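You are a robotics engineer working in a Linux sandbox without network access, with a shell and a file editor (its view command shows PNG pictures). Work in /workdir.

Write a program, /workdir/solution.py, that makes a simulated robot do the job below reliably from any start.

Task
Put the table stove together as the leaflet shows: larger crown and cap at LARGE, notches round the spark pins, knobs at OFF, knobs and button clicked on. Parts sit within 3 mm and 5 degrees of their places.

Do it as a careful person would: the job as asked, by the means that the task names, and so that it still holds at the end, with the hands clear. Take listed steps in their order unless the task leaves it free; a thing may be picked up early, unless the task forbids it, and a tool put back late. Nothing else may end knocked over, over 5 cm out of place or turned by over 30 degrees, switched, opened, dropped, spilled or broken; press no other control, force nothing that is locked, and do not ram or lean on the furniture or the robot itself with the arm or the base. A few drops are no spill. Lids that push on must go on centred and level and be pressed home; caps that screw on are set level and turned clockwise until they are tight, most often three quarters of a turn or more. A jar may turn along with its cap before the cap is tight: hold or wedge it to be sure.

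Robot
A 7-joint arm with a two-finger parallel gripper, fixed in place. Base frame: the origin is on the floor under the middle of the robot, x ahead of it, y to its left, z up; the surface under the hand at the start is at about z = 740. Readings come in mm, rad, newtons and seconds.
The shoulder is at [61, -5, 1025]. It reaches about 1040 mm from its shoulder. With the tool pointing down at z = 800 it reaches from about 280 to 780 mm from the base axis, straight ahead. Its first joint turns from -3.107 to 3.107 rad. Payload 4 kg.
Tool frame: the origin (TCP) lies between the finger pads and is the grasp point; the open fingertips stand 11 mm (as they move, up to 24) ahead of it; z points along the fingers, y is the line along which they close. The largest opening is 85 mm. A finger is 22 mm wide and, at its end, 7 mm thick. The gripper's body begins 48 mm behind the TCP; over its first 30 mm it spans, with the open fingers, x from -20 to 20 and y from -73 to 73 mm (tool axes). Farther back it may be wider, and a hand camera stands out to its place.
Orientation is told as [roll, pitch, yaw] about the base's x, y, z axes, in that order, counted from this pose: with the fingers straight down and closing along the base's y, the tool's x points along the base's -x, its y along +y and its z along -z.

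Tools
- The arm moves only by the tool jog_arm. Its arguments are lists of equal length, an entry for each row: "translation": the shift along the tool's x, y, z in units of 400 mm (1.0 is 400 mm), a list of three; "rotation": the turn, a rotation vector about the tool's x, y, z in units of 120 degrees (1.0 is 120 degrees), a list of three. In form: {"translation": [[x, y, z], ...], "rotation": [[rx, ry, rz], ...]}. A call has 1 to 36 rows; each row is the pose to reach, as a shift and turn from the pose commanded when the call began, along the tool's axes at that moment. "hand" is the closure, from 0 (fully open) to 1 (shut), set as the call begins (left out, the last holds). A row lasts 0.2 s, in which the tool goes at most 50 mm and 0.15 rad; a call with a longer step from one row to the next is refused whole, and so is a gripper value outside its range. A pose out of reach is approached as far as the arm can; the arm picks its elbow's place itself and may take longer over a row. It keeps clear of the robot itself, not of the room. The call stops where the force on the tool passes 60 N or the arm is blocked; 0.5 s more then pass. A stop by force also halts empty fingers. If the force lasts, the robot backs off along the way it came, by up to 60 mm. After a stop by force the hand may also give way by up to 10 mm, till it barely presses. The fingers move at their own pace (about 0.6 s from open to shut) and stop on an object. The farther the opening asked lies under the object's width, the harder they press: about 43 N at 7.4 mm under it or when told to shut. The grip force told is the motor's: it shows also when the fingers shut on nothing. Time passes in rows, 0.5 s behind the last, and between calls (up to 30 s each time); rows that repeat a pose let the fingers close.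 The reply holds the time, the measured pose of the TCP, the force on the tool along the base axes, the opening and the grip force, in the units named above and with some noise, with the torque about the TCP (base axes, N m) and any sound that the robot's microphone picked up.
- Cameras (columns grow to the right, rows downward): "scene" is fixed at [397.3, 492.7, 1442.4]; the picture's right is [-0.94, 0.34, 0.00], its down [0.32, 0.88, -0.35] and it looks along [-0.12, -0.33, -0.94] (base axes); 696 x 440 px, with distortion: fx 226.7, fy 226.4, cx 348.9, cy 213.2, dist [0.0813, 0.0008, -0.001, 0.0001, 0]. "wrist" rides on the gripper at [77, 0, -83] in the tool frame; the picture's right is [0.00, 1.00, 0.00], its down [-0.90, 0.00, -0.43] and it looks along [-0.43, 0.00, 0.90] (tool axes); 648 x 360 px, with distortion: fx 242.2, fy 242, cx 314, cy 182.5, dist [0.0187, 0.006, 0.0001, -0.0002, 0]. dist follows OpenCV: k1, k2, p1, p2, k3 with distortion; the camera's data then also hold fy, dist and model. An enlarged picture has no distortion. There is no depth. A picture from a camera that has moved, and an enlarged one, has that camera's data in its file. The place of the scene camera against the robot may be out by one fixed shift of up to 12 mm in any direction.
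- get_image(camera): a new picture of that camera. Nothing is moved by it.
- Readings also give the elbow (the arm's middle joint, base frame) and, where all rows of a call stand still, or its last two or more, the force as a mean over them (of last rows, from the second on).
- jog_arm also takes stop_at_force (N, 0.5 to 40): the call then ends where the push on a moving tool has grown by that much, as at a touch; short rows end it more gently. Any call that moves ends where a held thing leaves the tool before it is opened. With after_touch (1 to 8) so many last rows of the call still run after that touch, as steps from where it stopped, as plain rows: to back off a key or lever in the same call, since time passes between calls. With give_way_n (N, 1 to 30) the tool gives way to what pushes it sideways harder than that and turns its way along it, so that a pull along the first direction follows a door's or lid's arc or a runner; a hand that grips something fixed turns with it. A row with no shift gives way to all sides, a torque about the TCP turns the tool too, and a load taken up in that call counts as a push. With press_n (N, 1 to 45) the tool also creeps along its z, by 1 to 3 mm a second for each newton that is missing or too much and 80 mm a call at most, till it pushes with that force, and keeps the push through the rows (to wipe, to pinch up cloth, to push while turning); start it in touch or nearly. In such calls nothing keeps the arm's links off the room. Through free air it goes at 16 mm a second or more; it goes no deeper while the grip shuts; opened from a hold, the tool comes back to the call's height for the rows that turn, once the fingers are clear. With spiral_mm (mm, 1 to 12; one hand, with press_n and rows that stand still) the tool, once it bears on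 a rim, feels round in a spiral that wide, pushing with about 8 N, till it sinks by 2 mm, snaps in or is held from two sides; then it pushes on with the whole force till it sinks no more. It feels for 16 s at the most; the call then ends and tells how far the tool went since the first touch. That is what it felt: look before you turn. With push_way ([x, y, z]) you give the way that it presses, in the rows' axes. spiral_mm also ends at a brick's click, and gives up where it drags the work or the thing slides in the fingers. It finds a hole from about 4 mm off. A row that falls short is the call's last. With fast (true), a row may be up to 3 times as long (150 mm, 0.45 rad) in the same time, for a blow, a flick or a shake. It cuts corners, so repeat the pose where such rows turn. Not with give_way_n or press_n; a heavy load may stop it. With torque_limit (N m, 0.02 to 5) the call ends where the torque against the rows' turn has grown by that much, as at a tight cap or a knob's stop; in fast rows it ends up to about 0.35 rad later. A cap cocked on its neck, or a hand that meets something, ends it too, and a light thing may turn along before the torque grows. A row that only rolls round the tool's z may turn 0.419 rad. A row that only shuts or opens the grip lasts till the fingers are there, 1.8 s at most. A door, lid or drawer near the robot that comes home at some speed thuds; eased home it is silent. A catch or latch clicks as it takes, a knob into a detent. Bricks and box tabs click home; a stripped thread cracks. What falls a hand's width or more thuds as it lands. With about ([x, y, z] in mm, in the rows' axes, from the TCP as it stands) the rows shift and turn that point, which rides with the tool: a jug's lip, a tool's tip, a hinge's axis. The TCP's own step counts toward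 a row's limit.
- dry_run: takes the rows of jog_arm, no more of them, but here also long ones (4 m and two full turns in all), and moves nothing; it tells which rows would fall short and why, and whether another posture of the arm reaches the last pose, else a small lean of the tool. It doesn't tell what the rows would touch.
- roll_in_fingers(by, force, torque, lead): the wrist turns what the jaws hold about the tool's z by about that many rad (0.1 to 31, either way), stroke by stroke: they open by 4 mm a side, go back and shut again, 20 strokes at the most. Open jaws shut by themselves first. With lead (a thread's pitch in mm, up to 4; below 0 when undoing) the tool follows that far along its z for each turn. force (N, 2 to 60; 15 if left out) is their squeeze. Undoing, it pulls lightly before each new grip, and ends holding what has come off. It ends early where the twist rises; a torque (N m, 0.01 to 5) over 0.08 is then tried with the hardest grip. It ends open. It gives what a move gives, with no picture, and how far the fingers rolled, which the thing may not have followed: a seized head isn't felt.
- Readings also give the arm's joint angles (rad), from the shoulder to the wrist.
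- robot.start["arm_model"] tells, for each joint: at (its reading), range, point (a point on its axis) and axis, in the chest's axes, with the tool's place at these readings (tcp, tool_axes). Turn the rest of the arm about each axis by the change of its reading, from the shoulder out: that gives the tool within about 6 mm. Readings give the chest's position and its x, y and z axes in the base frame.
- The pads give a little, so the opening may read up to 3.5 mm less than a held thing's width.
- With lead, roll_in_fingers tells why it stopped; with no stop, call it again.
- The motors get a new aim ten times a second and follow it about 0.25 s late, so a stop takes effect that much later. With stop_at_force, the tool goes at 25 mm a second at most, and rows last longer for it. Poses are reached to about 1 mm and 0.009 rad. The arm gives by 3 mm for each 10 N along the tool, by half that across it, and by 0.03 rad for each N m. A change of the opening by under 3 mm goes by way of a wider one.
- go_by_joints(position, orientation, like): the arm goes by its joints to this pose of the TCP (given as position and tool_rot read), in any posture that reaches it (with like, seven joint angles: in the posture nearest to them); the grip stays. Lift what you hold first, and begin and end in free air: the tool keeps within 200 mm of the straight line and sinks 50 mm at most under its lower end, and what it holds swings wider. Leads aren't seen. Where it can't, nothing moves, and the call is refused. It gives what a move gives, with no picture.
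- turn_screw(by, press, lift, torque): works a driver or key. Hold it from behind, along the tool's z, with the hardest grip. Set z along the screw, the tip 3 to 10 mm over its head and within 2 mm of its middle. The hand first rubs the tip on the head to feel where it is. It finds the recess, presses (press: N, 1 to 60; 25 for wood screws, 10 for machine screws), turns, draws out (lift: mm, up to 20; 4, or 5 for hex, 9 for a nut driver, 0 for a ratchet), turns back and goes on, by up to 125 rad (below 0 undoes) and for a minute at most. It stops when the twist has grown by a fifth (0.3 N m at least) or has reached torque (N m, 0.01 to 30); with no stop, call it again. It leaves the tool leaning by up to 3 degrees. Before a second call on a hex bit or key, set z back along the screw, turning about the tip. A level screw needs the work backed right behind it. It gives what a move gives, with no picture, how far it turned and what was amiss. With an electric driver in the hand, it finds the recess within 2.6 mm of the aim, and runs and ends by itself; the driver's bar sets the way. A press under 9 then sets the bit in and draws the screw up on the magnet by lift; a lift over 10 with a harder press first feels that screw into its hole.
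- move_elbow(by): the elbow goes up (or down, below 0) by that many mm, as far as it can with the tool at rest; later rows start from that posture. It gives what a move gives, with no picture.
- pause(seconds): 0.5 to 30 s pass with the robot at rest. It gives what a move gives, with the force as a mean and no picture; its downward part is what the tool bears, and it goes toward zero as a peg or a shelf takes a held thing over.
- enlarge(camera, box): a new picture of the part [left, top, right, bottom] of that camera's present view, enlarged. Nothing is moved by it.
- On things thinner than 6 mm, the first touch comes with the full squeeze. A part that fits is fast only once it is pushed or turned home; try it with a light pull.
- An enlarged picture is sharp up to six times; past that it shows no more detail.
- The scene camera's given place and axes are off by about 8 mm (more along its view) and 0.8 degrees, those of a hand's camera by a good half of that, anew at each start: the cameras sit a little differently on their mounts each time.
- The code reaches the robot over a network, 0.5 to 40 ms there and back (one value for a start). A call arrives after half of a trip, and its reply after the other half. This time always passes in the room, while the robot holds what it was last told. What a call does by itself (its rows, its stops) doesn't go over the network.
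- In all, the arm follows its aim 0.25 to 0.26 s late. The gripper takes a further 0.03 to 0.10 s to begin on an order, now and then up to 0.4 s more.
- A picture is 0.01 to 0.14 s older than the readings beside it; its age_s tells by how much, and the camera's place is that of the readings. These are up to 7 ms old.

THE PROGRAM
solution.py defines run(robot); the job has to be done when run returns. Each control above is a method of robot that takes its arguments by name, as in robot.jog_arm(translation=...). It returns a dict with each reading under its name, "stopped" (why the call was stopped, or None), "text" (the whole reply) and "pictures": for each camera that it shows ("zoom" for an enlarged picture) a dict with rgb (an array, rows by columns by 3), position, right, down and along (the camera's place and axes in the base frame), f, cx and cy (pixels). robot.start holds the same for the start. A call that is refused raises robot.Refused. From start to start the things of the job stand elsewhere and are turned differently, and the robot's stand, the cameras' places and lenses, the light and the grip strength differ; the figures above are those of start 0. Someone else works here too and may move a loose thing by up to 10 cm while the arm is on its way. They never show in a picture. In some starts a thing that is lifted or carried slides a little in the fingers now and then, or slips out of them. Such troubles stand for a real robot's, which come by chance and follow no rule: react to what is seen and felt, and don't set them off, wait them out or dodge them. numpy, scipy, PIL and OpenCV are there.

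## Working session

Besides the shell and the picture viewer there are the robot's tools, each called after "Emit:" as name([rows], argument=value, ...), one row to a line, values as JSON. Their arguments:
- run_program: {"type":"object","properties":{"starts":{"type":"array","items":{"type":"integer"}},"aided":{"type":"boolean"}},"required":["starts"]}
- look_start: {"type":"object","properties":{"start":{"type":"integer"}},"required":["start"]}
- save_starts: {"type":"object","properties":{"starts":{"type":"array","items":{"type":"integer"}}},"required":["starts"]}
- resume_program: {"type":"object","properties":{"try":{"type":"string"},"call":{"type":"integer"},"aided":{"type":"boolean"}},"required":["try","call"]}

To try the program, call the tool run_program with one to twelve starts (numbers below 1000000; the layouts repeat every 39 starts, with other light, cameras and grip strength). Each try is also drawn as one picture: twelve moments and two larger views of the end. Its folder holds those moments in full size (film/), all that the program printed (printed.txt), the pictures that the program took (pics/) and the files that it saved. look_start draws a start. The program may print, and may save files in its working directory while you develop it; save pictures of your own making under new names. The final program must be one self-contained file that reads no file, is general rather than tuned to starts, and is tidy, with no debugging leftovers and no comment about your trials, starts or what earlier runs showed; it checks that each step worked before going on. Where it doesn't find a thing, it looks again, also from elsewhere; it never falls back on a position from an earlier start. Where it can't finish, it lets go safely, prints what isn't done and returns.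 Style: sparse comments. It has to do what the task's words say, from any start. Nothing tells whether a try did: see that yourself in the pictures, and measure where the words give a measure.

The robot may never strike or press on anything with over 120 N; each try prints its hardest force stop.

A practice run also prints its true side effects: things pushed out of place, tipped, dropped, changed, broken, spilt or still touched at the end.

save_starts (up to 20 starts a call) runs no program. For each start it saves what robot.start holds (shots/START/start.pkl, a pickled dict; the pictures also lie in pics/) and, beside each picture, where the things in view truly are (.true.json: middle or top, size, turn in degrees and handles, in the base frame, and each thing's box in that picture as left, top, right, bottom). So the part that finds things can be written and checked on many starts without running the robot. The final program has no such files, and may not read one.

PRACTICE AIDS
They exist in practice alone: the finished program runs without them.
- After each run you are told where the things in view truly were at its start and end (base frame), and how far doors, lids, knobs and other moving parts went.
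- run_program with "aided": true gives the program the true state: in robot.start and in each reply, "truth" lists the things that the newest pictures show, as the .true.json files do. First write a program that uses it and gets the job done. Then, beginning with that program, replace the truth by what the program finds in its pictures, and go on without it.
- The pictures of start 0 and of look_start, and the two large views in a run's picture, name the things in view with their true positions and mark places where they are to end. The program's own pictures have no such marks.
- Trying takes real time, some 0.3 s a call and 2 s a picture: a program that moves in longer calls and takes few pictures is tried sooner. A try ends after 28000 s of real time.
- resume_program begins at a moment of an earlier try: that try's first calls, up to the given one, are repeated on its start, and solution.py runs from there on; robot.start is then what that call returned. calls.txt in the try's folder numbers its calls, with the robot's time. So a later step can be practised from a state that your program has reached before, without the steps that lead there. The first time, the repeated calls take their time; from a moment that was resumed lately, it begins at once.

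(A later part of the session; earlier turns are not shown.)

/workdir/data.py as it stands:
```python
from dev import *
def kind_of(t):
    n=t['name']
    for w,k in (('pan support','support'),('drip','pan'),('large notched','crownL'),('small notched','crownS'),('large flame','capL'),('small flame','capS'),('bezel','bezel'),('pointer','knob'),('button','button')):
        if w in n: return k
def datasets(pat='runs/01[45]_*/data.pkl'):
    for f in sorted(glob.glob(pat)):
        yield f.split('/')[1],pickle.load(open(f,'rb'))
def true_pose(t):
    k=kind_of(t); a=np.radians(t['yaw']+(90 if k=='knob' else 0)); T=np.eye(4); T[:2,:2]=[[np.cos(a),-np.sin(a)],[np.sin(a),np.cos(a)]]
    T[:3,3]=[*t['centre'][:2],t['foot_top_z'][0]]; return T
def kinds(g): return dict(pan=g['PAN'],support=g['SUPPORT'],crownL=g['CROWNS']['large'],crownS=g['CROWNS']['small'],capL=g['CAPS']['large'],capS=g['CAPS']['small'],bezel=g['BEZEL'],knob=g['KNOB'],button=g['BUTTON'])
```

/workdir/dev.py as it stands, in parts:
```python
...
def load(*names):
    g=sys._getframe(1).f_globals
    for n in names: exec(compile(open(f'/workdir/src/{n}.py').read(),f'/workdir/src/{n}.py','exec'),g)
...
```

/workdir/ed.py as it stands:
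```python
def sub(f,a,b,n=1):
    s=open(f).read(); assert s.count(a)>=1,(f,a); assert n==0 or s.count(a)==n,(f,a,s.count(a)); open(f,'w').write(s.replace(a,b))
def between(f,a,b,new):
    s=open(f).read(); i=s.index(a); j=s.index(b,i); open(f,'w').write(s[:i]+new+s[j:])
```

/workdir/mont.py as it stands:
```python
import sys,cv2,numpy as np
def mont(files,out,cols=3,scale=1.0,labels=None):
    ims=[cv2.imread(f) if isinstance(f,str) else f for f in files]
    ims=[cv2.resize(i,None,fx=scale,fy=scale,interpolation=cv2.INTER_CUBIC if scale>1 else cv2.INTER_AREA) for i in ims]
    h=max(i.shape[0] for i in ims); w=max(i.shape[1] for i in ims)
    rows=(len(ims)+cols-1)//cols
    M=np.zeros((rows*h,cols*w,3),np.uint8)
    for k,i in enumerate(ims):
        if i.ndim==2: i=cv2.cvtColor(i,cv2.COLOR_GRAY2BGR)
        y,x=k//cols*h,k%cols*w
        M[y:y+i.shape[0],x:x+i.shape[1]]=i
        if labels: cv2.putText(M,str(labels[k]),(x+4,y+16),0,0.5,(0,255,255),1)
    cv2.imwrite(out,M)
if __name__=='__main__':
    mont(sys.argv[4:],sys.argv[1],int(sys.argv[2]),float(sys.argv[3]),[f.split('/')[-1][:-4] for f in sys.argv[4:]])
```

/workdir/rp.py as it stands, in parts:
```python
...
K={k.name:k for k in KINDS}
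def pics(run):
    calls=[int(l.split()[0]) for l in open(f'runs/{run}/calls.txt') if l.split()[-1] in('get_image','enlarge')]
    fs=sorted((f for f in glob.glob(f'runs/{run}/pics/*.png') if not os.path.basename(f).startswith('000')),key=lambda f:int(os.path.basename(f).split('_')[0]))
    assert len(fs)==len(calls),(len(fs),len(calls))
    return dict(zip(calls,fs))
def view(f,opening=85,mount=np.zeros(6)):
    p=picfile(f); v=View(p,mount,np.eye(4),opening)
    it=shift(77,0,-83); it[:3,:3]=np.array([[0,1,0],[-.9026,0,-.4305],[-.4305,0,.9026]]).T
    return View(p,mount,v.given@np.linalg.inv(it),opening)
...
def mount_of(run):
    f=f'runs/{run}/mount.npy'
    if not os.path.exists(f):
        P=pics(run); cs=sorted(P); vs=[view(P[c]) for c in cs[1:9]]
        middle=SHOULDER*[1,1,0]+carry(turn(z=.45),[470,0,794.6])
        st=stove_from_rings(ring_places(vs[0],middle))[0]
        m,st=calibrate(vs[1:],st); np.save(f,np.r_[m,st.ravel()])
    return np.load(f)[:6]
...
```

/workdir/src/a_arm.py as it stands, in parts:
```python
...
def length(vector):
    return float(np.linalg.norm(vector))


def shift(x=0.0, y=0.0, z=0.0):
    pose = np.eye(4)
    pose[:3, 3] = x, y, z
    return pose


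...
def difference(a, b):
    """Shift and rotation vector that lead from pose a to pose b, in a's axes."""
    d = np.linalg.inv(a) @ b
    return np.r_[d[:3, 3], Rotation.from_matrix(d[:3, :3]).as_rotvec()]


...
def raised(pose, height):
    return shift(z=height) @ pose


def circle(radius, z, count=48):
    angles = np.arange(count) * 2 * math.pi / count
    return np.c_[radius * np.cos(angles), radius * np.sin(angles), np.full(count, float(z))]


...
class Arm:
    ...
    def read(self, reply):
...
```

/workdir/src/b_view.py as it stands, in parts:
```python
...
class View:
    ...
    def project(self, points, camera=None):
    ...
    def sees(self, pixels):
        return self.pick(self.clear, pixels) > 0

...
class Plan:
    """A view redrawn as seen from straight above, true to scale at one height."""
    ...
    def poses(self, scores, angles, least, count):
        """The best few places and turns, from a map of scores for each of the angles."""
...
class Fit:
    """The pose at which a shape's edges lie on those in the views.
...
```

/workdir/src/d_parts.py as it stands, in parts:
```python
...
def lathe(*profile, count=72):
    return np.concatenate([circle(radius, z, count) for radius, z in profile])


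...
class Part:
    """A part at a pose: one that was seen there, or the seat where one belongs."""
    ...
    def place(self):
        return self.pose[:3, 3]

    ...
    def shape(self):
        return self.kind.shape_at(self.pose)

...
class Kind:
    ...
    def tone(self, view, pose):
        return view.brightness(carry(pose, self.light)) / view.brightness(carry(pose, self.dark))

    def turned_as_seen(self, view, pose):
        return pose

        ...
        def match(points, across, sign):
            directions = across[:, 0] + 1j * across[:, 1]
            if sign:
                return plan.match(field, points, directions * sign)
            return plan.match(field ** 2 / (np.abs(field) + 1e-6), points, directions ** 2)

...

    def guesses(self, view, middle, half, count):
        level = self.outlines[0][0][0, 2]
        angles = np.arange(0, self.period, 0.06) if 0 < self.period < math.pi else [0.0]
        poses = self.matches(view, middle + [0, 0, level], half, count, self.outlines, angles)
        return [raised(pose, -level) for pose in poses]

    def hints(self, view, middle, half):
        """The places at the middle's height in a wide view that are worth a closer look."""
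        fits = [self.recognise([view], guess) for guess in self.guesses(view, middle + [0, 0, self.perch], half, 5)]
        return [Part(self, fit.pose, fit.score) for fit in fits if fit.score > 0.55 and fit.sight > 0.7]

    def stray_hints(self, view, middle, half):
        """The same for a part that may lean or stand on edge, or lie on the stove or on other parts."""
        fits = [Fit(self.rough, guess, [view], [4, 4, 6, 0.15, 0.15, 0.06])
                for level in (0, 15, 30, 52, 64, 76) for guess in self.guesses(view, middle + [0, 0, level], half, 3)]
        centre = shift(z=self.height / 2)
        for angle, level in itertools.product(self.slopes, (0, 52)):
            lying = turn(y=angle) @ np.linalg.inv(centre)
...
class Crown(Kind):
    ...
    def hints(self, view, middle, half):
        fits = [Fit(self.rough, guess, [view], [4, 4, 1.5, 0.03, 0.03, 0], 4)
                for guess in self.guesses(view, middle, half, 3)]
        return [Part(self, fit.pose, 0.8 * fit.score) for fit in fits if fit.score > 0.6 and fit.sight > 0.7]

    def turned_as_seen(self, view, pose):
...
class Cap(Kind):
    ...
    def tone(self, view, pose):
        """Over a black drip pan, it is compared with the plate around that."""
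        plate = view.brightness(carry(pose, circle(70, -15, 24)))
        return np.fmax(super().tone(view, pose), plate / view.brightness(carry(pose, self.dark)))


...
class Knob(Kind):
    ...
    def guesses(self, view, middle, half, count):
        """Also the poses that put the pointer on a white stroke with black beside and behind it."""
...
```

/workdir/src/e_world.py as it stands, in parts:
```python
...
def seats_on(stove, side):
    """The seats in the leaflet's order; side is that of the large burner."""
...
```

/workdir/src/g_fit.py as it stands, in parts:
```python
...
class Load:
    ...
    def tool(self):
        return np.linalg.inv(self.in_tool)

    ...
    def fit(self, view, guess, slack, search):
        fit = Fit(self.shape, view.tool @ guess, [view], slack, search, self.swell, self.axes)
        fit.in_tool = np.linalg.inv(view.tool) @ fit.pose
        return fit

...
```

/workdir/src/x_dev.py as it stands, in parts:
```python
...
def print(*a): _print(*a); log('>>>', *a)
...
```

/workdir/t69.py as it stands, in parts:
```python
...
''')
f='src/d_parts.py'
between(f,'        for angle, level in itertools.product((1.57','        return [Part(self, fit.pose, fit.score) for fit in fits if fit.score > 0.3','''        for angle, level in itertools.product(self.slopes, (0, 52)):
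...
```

View /workdir/v/a.png

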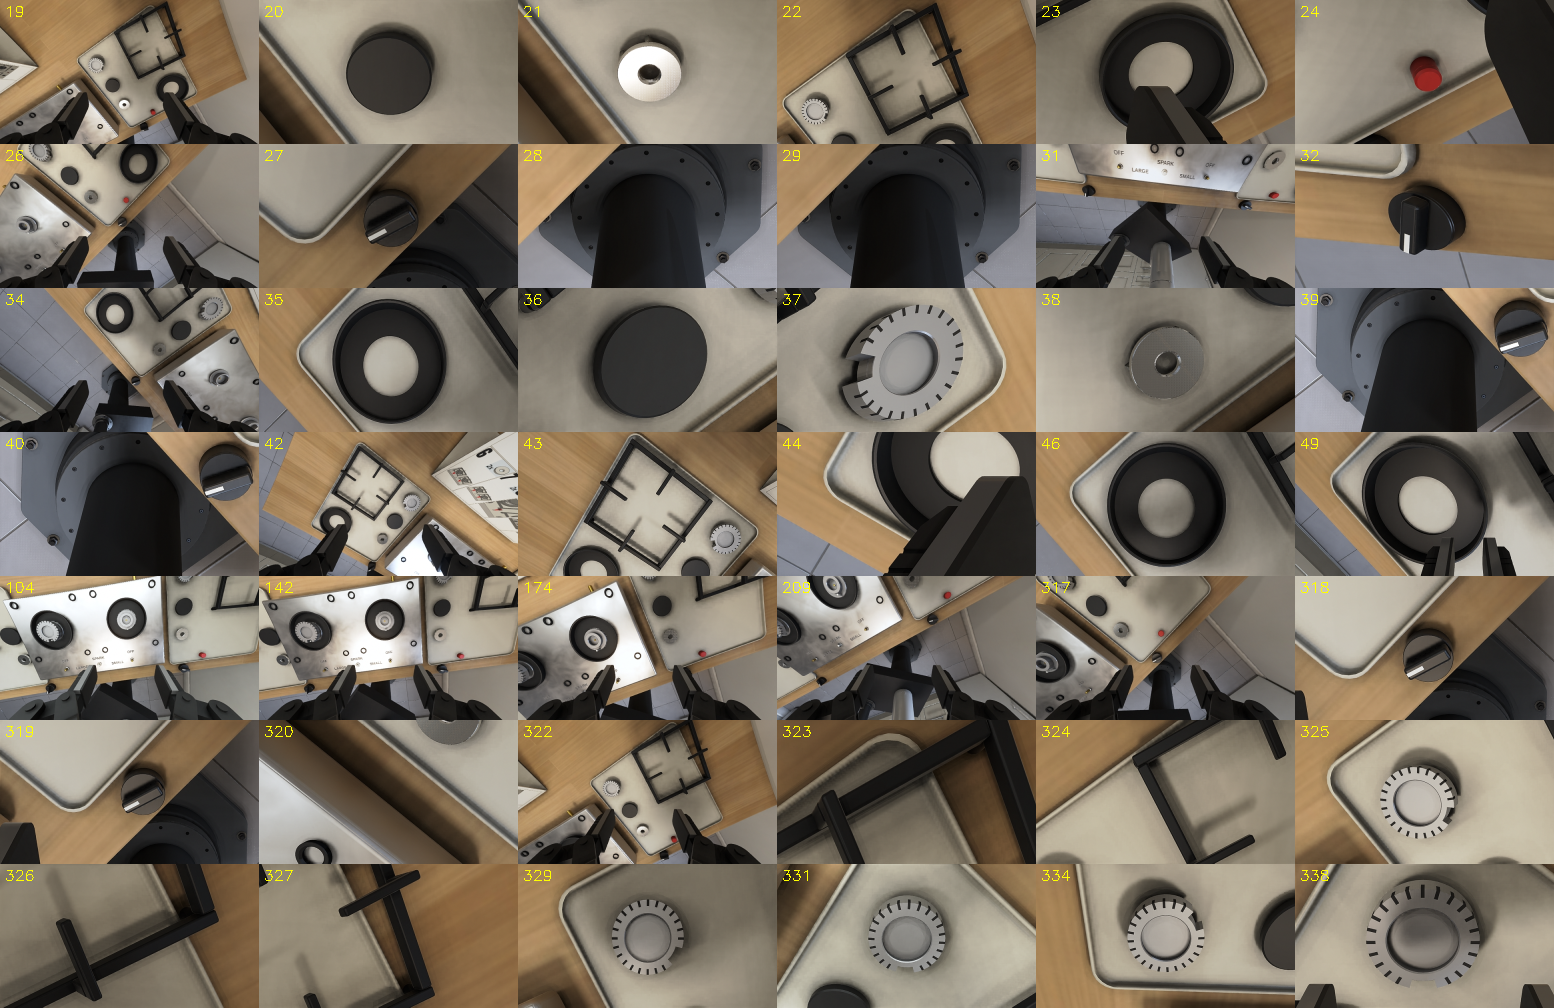

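```bash
cd /workdir && cat > t74.py <<'E'
from rp import *
run='044_start185'; P=pics(run); m=mount_of(run)
for c in (19,322):
    v=view(P[c],85,m); k=K['small crown']
    middle=np.r_[v.eye[:2],742.5]
    for g in k.guesses(v,middle,300,3):
        f=Fit(k.rough,g,[v],[4,4,1.5,.03,.03,0],4)
        print(c,g[:3,3].round(),f.pose[:3,3].round(),round(f.score,2),round(f.sight,2))
    g=shift(673,225,743.7); f=Fit(k.rough,g,[v],[4,4,1.5,.03,.03,0],4); print('true',f.pose[:3,3].round(),f.score)
    plan=Plan(v,middle+[0,0,20],300,1.5,k.shape.colour); 
    cv2.imwrite(f'v/p{c}.png',plan.grey)
E
python3 t74.py; awk '{printf "%s:%s:%s ", $1,int($2),substr($4,1,1)}' runs/044_start186/calls.txt | tr ' ' '\n' | grep ':g' | tr '\n' ' '
```

```text
19 [646. -44. 742.] [646. -47. 744.] 0.58 0.62
19 [760.   4. 742.] [760.   3. 742.] 0.24 1.0
19 [584. 275. 742.] [583. 277. 743.] 0.34 0.71
19 [616. 158. 742.] [613. 159. 747.] 0.67 1.0
19 [680. 220. 742.] [680. 220. 743.] 0.51 1.0
19 [551. 104. 742.] [550. 104. 742.] 0.55 1.0
true [673. 225. 744.] 0.7097533941268921
322 [779. 136. 742.] [779. 136. 742.] 0.24 1.0
322 [767.  10. 742.] [766.  10. 742.] 0.25 1.0
322 [842.  56. 742.] [842.  58. 743.] 0.23 1.0
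322 [616. 158. 742.] [614. 159. 746.] 0.66 1.0
322 [682. 220. 742.] [681. 222. 743.] 0.49 1.0
322 [553. 104. 742.] [551. 106. 743.] 0.55 1.0
true [673. 225. 744.] 0.7464753786722819
1:0:g 2:7:g 3:7:g 5:9:g 7:13:g 9:15:g 11:19:g 13:21:g 15:25:g 17:27:g 19:32:g 29:36:g 33:41:g 36:46:g 43:50:g 82:107:g 104:134:g 142:209:g 180:292:g 218:378:g 256:461:g 262:472:g 293:539:g [ WARN:0@2.160] global loadsave.cpp:1063 imwrite_ Unsupported depth image for selected encoder is fallbacked to CV_8U.
```

View /workdir/runs/044_start186/film.png

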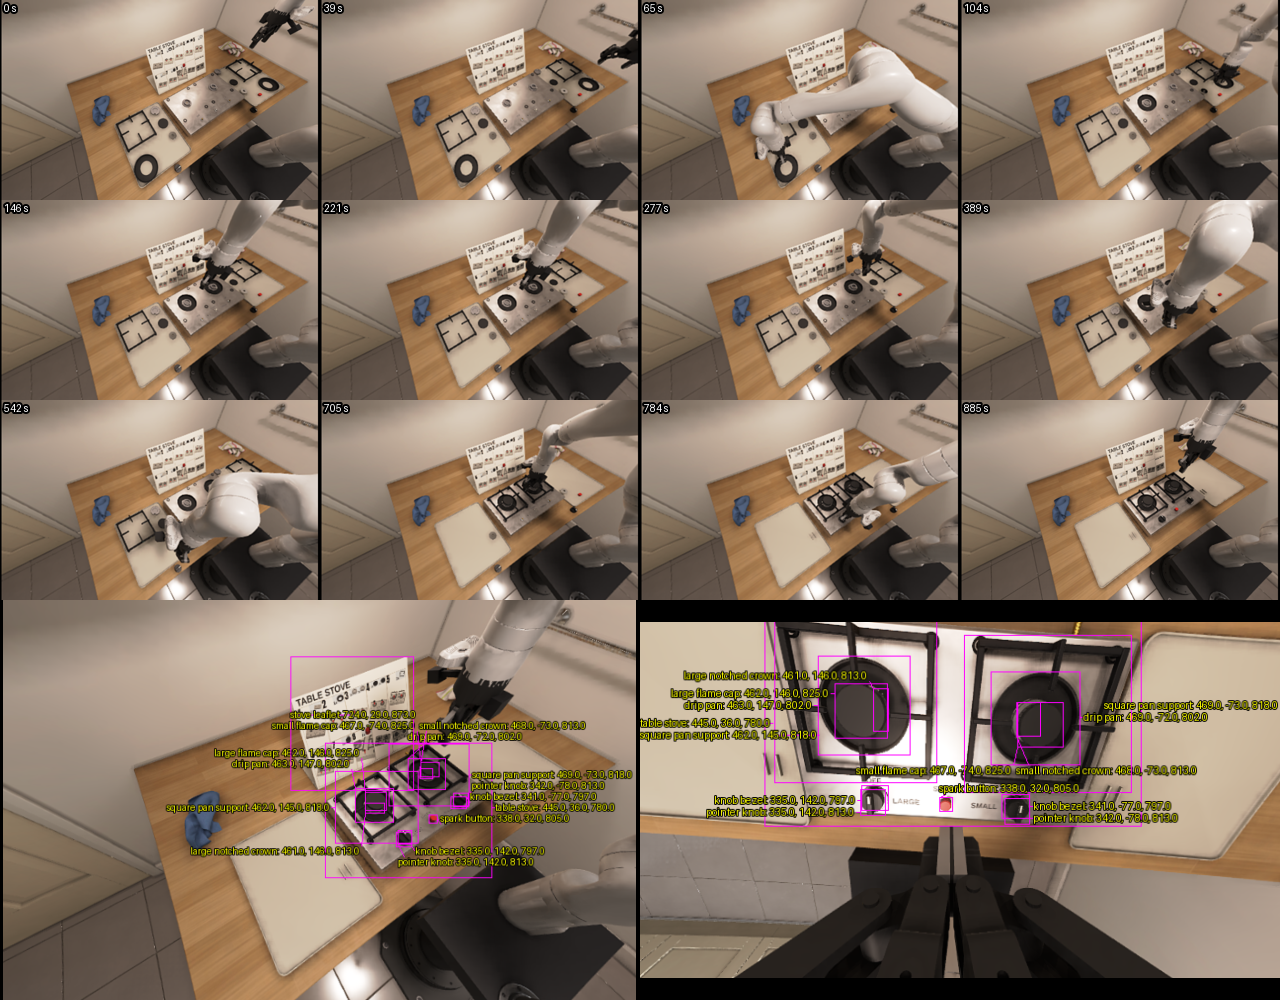

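```bash
cd /workdir && cat dev.py | head -40; ls shots | tr '\n' ' '; ls shots/29 shots/29/pics; ls runs/015_* -d | head -20; nproc; python3 - <<'E'
import json,glob
for s in (29,30):
    for f in glob.glob(f'/workdir/shots/{s}/pics/*.true.json'):
        d=json.load(open(f)); print(f,[(t['name'],t.get('centre')) for t in (d if isinstance(d,list) else d['things']) if 'crown' in t['name']])
E
```

```text
import json,pickle,glob,sys,os
def load(*names):
    g=sys._getframe(1).f_globals
    for n in names: exec(compile(open(f'/workdir/src/{n}.py').read(),f'/workdir/src/{n}.py','exec'),g)
import numpy as np, cv2
from mont import mont
np.set_printoptions(precision=2,suppress=True,linewidth=190)
def picfile(f):
    p=json.load(open(f[:-4]+'.json')); p['rgb']=cv2.imread(f)[...,::-1].copy(); return p
def overlay(v,items=(),scale=1,mask=True,crop=None):
    im=v.rgb[...,::-1].copy()
    if mask:
        e=v.clear!=cv2.erode(v.clear,np.ones((2,2))); im[e]=(255,120,0)
    im=cv2.resize(im,None,fx=scale,fy=scale,interpolation=cv2.INTER_CUBIC)
    for k,(sh,pose,*lab) in enumerate(items):
        col=[(0,255,0),(0,0,255),(255,0,255),(255,255,0),(0,255,255)][k%5]
        px=sh.edges(v,pose)[1]
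        for u in px: cv2.circle(im,tuple(((u+.5)*scale*16-8).astype(int).tolist()),9,col,-1,cv2.LINE_AA,4)
        if lab and len(px): cv2.putText(im,str(lab[0]),tuple((px.min(0)*scale).astype(int).tolist()),0,0.45,col,1)
    return im
0 1 10 11 12 13 14 15 16 17 18 19 2 20 21 22 23 24 25 26 27 28 29 3 30 31 32 33 34 35 36 37 38 4 5 6 7 8 9 shots/29:
pics
start.pkl

shots/29/pics:
000_scene.json
000_scene.png
000_scene.true.json
000_wrist.json
000_wrist.png
000_wrist.true.json
runs/015_start10
runs/015_start24
runs/015_start25
runs/015_start34
runs/015_start37
runs/015_start6
2
/workdir/shots/29/pics/000_wrist.true.json [('large notched crown', [253.0, 645.0, 754.0]), ('small notched crown', [673.0, 225.0, 754.0])]
/workdir/shots/29/pics/000_scene.true.json [('large notched crown', [253.0, 645.0, 754.0]), ('small notched crown', [673.0, 225.0, 754.0])]
/workdir/shots/30/pics/000_wrist.true.json [('large notched crown', [535.0, 327.0, 754.0]), ('small notched crown', [574.0, -242.0, 754.0])]
/workdir/shots/30/pics/000_scene.true.json [('large notched crown', [535.0, 327.0, 754.0]), ('small notched crown', [574.0, -242.0, 754.0])]
```

```bash
cd /workdir && cat > mk_survey.py <<'E'
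from rp import *
out=[]
for run in sorted(os.listdir('runs')):
    if int(run[:3])<33: continue
    try:
        P=pics(run); m=mount_of(run)
    except Exception as e:
        print(run,'skip',repr(e)[:60]); continue
    s=int(run.split('start')[1])
    if any(o[1]==s for o in out): continue
    T={}
    for f in glob.glob(f'shots/{s%39}/pics/*.true.json'):
        d=json.load(open(f))
        for t in (d if isinstance(d,list) else d['things']):
            if 'size' in t and kind_of(t): T[(kind_of(t),tuple(t['centre']))]=t
    calls=[(int(l.split()[0]),l.split()[-1]) for l in open(f'runs/{run}/calls.txt')]
    gi=[c for c,n in calls if n=='get_image']
    # survey views: wide pictures from the first that is followed by enlargements
    first=next(i for i,c in enumerate(gi) if i>6 and dict(calls).get(c+1)=='enlarge')
    out.append((run,s,m,[P[c] for c in gi[first:first+5]],list(T.values())))
pickle.dump(out,open('survey.pkl','wb')); print(len(out))
E
time python3 mk_survey.py
```

```text
62
real	1m34.996s
user	1m29.458s
sys	0m6.554s
```

```bash
cd /workdir && cat > t75.py <<'E'
from rp import *
S=pickle.load(open('survey.pkl','rb'))
def slotted(k,v,middle,half,count,grain=1.5,least=0.01):
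    plan=Plan(v,middle+[0,0,20],half,grain)
    ring=np.concatenate([circle(k.radius-r,0,192) for r in (1.2,2.8)])
    ang=24*np.arctan2(ring[:,1],ring[:,0])
    t=np.log(plan.grey+25)
    score=np.hypot(plan.match(t,ring,np.cos(ang)),plan.match(t,ring,np.sin(ang)))*plan.clear
    ps=plan.poses([score],[0],least,count)
    return [(raised(p,-20),score[tuple(np.round((p[1::-1,3]-middle[1::-1]+half)/grain).astype(int))]) for p in ps]
res=[]
for run,s,m,files,T in S:
    vs=[view(f,85,m) for f in files]
    for name,kk in (('large crown','crownL'),('small crown','crownS')):
        k=K[name]; t=[t for t in T if kind_of(t)==kk]
        if not t: continue
        tp=np.array(t[0]['centre'][:2]); row=[]
        for v in vs:
            middle=np.r_[v.eye[:2],742.5]
            px=v.project(np.r_[tp,763][None]+circle(k.radius,0,12))
            if v.sees(px).mean()<.9 or np.abs(tp-middle[:2]).max()>280: continue
            old=any(length(h.place[:2]-tp)<6 for h in k.hints(v,middle,300))
            g=slotted(k,v,middle,300,6)
            rank=next((i for i,(p,sc) in enumerate(g) if length(p[:2,3]-tp)<6),-1)
            other=max([sc for p,sc in g if length(p[:2,3]-tp)>45],default=0)
            fs=Fit(k.rough,g[rank][0],[v],[4,4,1.5,.03,.03,0],4).score if rank>=0 else 0
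            row.append((int(old),rank,round(float(g[rank][1]),3) if rank>=0 else 0,round(float(other),3),round(fs,2)))
        res.append((run,name,row)); 
        if not any(r[0] for r in row) or not any(r[1]==0 for r in row): print(run,name,row)
A=np.array([r for _,_,row in res for r in row])
print(len(res),len(A),'old',A[:,0].mean(),'rank0',(A[:,1]==0).mean(),'any',(A[:,1]>=0).mean())
print('score pct',np.percentile(A[A[:,1]>=0,2],[1,5,25,50]),'other',np.percentile(A[:,3],[50,95,99]),'fit',np.percentile(A[A[:,1]>=0,4],[1,5,25,50]))
E
time python3 t75.py 2>&1 | tail -50
```

```text
044_start176 large crown [(1, -1, 0, 0.099, 0)]
044_start176 small crown [(1, -1, 0, 0.115, 0)]
044_start177 large crown [(1, -1, 0, 0.087, 0)]
044_start177 small crown [(1, -1, 0, 0.118, 0)]
044_start178 large crown [(1, -1, 0, 0.072, 0)]
044_start178 small crown [(1, -1, 0, 0.107, 0)]
044_start179 large crown [(1, -1, 0, 0.077, 0)]
044_start179 small crown [(1, -1, 0, 0.11, 0)]
044_start180 large crown [(1, -1, 0, 0.101, 0), (1, -1, 0, 0.101, 0)]
044_start180 small crown [(1, -1, 0, 0.112, 0)]
044_start181 large crown [(1, -1, 0, 0.101, 0), (1, -1, 0, 0.088, 0)]
044_start181 small crown [(1, -1, 0, 0.117, 0)]
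044_start182 large crown [(1, -1, 0, 0.093, 0)]
044_start182 small crown [(1, -1, 0, 0.11, 0)]
044_start183 large crown [(1, -1, 0, 0.083, 0), (1, -1, 0, 0.08, 0)]
044_start183 small crown [(1, -1, 0, 0.105, 0), (1, -1, 0, 0.105, 0)]
044_start184 large crown [(1, -1, 0, 0.104, 0)]
044_start184 small crown [(1, -1, 0, 0.113, 0)]
044_start185 large crown [(1, -1, 0, 0.088, 0), (1, -1, 0, 0.094, 0)]
044_start185 small crown [(0, -1, 0, 0.108, 0)]
044_start186 large crown [(0, -1, 0, 0.097, 0), (0, -1, 0, 0.075, 0)]
044_start186 small crown [(1, -1, 0, 0.113, 0), (1, -1, 0, 0.084, 0)]
044_start187 large crown [(1, -1, 0, 0.079, 0), (1, -1, 0, 0.087, 0)]
044_start187 small crown [(1, -1, 0, 0.101, 0)]
124 168 old 0.9404761904761905 rank0 0.0 any 0.0
Traceback (most recent call last):
  File "/workdir/t75.py", line 32, in <module>
    print('score pct',np.percentile(A[A[:,1]>=0,2],[1,5,25,50]),'other',np.percentile(A[:,3],[50,95,99]),'fit',np.percentile(A[A[:,1]>=0,4],[1,5,25,50]))
                      ~~~~~~~~~~~~~^^^^^^^^^^^^^^^^^^^^^^^^^^^^
IndexError: index -1 is out of bounds for axis 0 with size 0
real	0m20.233s
user	0m18.904s
sys	0m1.730s
```

```bash
cd /workdir && python3 - <<'E'
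s=open('t75.py').read()
s=s.replace("    t=np.log(plan.grey+25)\n","    t=np.log(plan.grey+25); t=cv2.GaussianBlur(t,(0,0),SIG)-t; t=t/np.sqrt(cv2.GaussianBlur(t*t,(0,0),2)+EPS**2)\n")
s=s.replace("S=pickle","SIG,EPS=float(sys.argv[1]),float(sys.argv[2])\nS=pickle")
s=s.replace("if not any(r[0] for r in row) or not any(r[1]==0 for r in row): print","if len(sys.argv)>3 and (not any(r[0] for r in row) or not any(r[1]==0 for r in row)): print")
open('t75.py','w').write(s)
E
for a in "1.0 0.01" "1.0 0.03" ; do (python3 t75.py $a 2>&1 | tail -2) & done; wait; for a in "1.5 0.02" "0.7 0.01" ; do (python3 t75.py $a 2>&1 | tail -2) & done; wait
```

```text
124 168 old 0.9404761904761905 rank0 1.0 any 1.0
score pct [0.21 0.26 0.36 0.42] other [0.15 0.18 0.2 ] fit [0.58 0.65 0.72 0.76]
124 168 old 0.9404761904761905 rank0 1.0 any 1.0
score pct [0.3  0.35 0.45 0.5 ] other [0.17 0.21 0.23] fit [0.58 0.65 0.72 0.76]
124 168 old 0.9404761904761905 rank0 1.0 any 1.0
score pct [0.23 0.29 0.38 0.44] other [0.15 0.18 0.2 ] fit [0.58 0.65 0.72 0.76]
124 168 old 0.9404761904761905 rank0 1.0 any 1.0
score pct [0.29 0.35 0.44 0.49] other [0.17 0.2  0.22] fit [0.58 0.65 0.72 0.76]
```

```bash
cd /workdir && python3 - <<'E'
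from ed import *
sub('src/d_parts.py','''    def hints(self, view, middle, half):
        fits = [Fit(self.rough, guess, [view], [4, 4, 1.5, 0.03, 0.03, 0], 4)
                for guess in self.guesses(view, middle, half, 3)]
        return [Part(self, fit.pose, 0.8 * fit.score) for fit in fits if fit.score > 0.6 and fit.sight > 0.7]
''','''    def guesses(self, view, middle, half, count):
        """Also the places with a ring of evenly spaced dark marks around them."""
        plan = Plan(view, middle + [0, 0, self.height], half, self.grain)
        tones = np.log(plan.grey + 25)
        marks = cv2.GaussianBlur(tones, (0, 0), 1) - tones
        marks /= np.sqrt(cv2.GaussianBlur(marks ** 2, (0, 0), 2) + 1e-4)
        ring = lathe((self.radius - 1.2, 0), (self.radius - 2.8, 0), count=192)
        phases = 24 * np.arctan2(ring[:, 1], ring[:, 0])
        score = np.hypot(*(plan.match(marks, ring, wave(phases)) for wave in (np.cos, np.sin))) * plan.clear
        slotted = [raised(pose, -self.height) for pose in plan.poses([score], [0], 0.22, count)]
        return slotted + super().guesses(view, middle, half, count)

    def hints(self, view, middle, half):
        fits = [Fit(self.rough, guess, [view], [4, 4, 1.5, 0.03, 0.03, 0], 4)
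                for guess in self.guesses(view, middle, half, 3)]
        return [Part(self, fit.pose, 0.8 * fit.score) for fit in fits if fit.score > 0.56 and fit.sight > 0.7]
''')
E
cat > t76.py <<'E'
from rp import *
S=pickle.load(open('survey.pkl','rb'))[int(sys.argv[1])::2]
KS=kinds(globals()); tally={k:[0,0,0] for k in KS}
for run,s,m,files,T in S:
    vs=[view(f,85,m) for f in files]
    H=[{kk:k.hints(v,np.r_[v.eye[:2],742.5],300) for kk,k in KS.items()} for v in vs]
    for t in T:
        kk=kind_of(t); tp=np.array(t['centre'][:2])
        n=sum(any(length(h.place[:2]-tp)<7 for h in hs[kk]) for hs in H)
        tally[kk][min(n,2)]+=1
        if n==0: print(run,kk,tp)
print(tally)
E
(python3 t76.py 0 > o0.txt 2>&1 & python3 t76.py 1 > o1.txt 2>&1; wait); cat o0.txt o1.txt
```

```text
{'pan': [0, 38, 24], 'support': [0, 62, 0], 'crownL': [0, 14, 17], 'crownS': [0, 21, 10], 'capL': [0, 0, 31], 'capS': [0, 1, 30], 'bezel': [0, 1, 61], 'knob': [0, 14, 48], 'button': [0, 3, 28]}
{'pan': [0, 37, 25], 'support': [0, 62, 0], 'crownL': [0, 12, 19], 'crownS': [0, 18, 13], 'capL': [0, 0, 31], 'capS': [0, 1, 30], 'bezel': [0, 2, 60], 'knob': [0, 14, 48], 'button': [0, 4, 27]}
```

```bash
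cd /workdir && for r in 044_start176 044_start182 044_start187; do echo $r; awk '{printf "%s:%s:%s ", $1,int($2),substr($4,1,1)}' runs/$r/calls.txt | tr ' ' '\n' | grep ':g' | tr '\n' ' '; echo; done
```

```text
044_start176
1:0:g 2:8:g 3:8:g 5:10:g 7:14:g 9:16:g 11:20:g 13:22:g 15:26:g 17:28:g 19:33:g 29:37:g 32:42:g 38:47:g 44:51:g 108:141:g 157:230:g 323:461:g 
044_start182
1:0:g 2:7:g 3:7:g 5:10:g 7:13:g 9:15:g 11:19:g 13:22:g 15:25:g 17:27:g 19:32:g 28:36:g 30:41:g 35:46:g 42:50:g 108:158:g 190:273:g 
044_start187
1:0:g 2:8:g 3:8:g 5:10:g 7:14:g 9:16:g 11:20:g 13:22:g 15:27:g 17:30:g 19:34:g 27:39:g 33:44:g 38:48:g 45:53:g 100:125:g 146:196:g 185:249:g 244:348:g 258:364:g 
```

```bash
cd /workdir && cat > t77.py <<'E'
from rp import *
fs=[];lab=[]
for run,g in (('044_start176',108),('044_start176',157),('044_start182',108),('044_start187',146)):
    P=pics(run); cs=[c for c in sorted(P) if c<g][-4:]
    fs+=[P[c] for c in cs]; lab+=[f'{run[-3:]} {c}' for c in cs]
    print(run,[l.strip() for l in open(f'runs/{run}/calls.txt') if g-14<=int(l.split()[0])<=g])
mont(fs,'v/a.png',4,0.6,lab)
E
python3 t77.py
```

```text
044_start176 ['94 123.7 s jog_arm', '95 123.7 s enlarge', '96 124.9 s jog_arm', '97 126.1 s jog_arm', '98 130.2 s jog_arm', '99 131.1 s jog_arm', '100 131.1 s enlarge', '101 132.1 s jog_arm', '102 135.2 s jog_arm', '103 136.7 s jog_arm', '104 138.1 s jog_arm', '105 138.1 s enlarge', '106 139.0 s jog_arm', '107 141.3 s jog_arm', '108 141.3 s get_image']
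044_start176 ['143 194.4 s enlarge', '144 195.3 s jog_arm', '145 202.1 s jog_arm', '146 202.1 s enlarge', '147 203.0 s jog_arm', '148 205.9 s jog_arm', '149 205.9 s enlarge', '150 223.5 s jog_arm', '151 224.4 s jog_arm', '152 226.4 s jog_arm', '153 227.7 s jog_arm', '154 227.7 s enlarge', '155 228.7 s jog_arm', '156 230.5 s jog_arm', '157 230.5 s get_image']
044_start182 ['94 125.5 s jog_arm', '95 127.0 s jog_arm', '96 127.1 s enlarge', '97 128.0 s jog_arm', '98 130.7 s jog_arm', '99 130.7 s enlarge', '100 148.1 s jog_arm', '101 149.0 s jog_arm', '102 151.1 s jog_arm', '103 152.5 s jog_arm', '104 152.5 s enlarge', '105 153.4 s jog_arm', '106 157.9 s jog_arm', '107 158.8 s jog_arm', '108 158.9 s get_image']
044_start187 ['132 170.2 s enlarge', '133 171.2 s jog_arm', '134 176.2 s jog_arm', '135 177.5 s jog_arm', '136 177.5 s enlarge', '137 178.4 s jog_arm', '138 181.1 s jog_arm', '139 181.1 s enlarge', '140 190.9 s jog_arm', '141 192.5 s jog_arm', '142 193.7 s jog_arm', '143 193.7 s enlarge', '144 194.7 s jog_arm', '145 196.5 s jog_arm', '146 196.5 s get_image']
```

View /workdir/v/a.png

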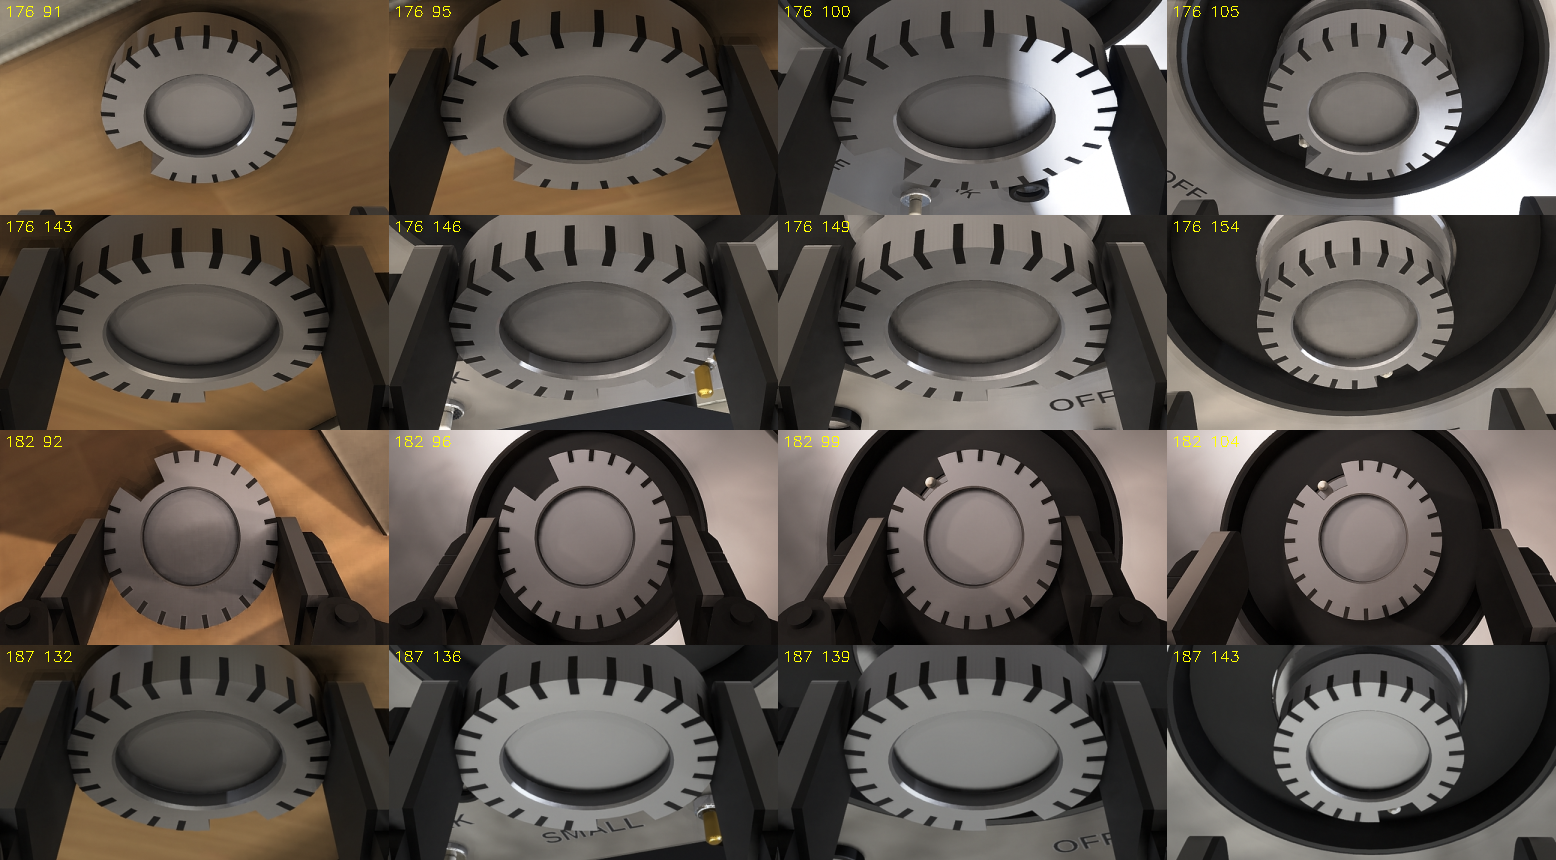

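```bash
cd /workdir && cat > t78.py <<'E'
from rp import *
for run,cs,i in (('044_start176',(100,105),2),('044_start176',(146,149,154),3),('044_start182',(96,99,104),2),('044_start187',(136,139,143),3)):
    P=pics(run); m=mount_of(run); st=np.load(f'runs/{run}/mount.npy')[6:].reshape(4,4)
    seat=seats_on(st,-1)[i]; k=seat.kind
    for c in cs:
        v=view(P[c],2*k.radius+(10 if c==cs[-1] else -1.5),m)
        best=None
        for h in (0,4,8,34,38):
            g=k.turned_as_seen(v,Fit(k.rough,raised(seat.pose,h),[v],[3,3,4,.05,.05,0],4).pose)
            f=Fit(k.shape,g,[v],[2,2,4,.08,.08,.1],2); f=Fit(k.shape,f.pose,[v],[2,2,4,.08,.08,.1],1.5)
            if best is None or f.score>best.score: best=f
        d=difference(seat.pose,best.pose)
        print(run,c,round(best.score,2),d[:3],np.degrees(d[3:]),'tool lean',round(math.acos(-v.tool[2,2]),2))
    f=Fit(k.shape,seat.pose,[v],[1.5,1.5,3,.04,.04,.1],3); print('   check',round(f.score,2),f.change,round(k.tone(v,f.pose),2))
    # following close-ups
    cs2=[c for c in sorted(P) if c>cs[-1]][:7]; print('   next',[(c,P[c][-8:-4]) for c in cs2])
E
python3 t78.py
```

```text
044_start176 100 0.89 [ 0.08  1.02 33.94] [  0.25   0.22 -14.97] tool lean 0.31
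044_start176 105 0.96 [ 0.15  0.41 -0.04] [ 0.05 -0.12 -5.77] tool lean 0.31
   check 0.96 [ 0.15  0.41 -0.03  0.   -0.   -0.1 ] 2.67
   next [(108, 'rist'), (109, 'zoom'), (111, 'zoom'), (113, 'zoom'), (116, 'zoom'), (119, 'zoom'), (123, 'zoom')]
044_start176 146 0.92 [ 0.3   0.55 34.58] [ 0.09 -0.33  0.15] tool lean 0.31
044_start176 149 0.92 [ 0.24 -0.1   4.69] [-0.17 -0.86  0.3 ] tool lean 0.3
044_start176 154 0.97 [-0.75 -0.95 -0.19] [ 0.08 -0.08 10.29] tool lean 0.32
   check 0.94 [-0.75 -0.95 -0.2   0.   -0.   -0.08] 2.9
   next [(157, 'rist'), (159, 'zoom'), (161, 'zoom'), (164, 'zoom'), (167, 'zoom'), (171, 'zoom'), (176, 'zoom')]
044_start182 96 0.98 [-0.88 -1.3  34.18] [-0.08  0.05  0.05] tool lean 0.6
044_start182 99 0.99 [-0.57  0.06  5.45] [-0.13 -0.04 -0.03] tool lean 0.6
044_start182 104 0.96 [-0.83  0.37 -0.06] [  0.03  -0.27 -21.62] tool lean 0.62
   check 0.99 [-0.81  0.36 -0.07 -0.   -0.01 -0.12] 2.94
   next [(108, 'rist'), (110, 'zoom'), (112, 'zoom'), (115, 'zoom'), (118, 'zoom'), (122, 'zoom'), (127, 'zoom')]
044_start187 136 0.98 [ 0.79 -1.24 33.63] [-0.21  0.06 -0.19] tool lean 0.3
044_start187 139 0.97 [-0.38 -0.83  5.06] [-0.1   0.09 -0.15] tool lean 0.3
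044_start187 143 0.97 [-0.38  0.06 -0.46] [-0.04 -0.05  3.67] tool lean 0.3
   check 0.97 [-0.38  0.06 -0.46 -0.   -0.    0.06] 3.63
   next [(146, 'rist'), (148, 'zoom'), (150, 'zoom'), (153, 'zoom'), (156, 'zoom'), (160, 'zoom'), (165, 'zoom')]
```

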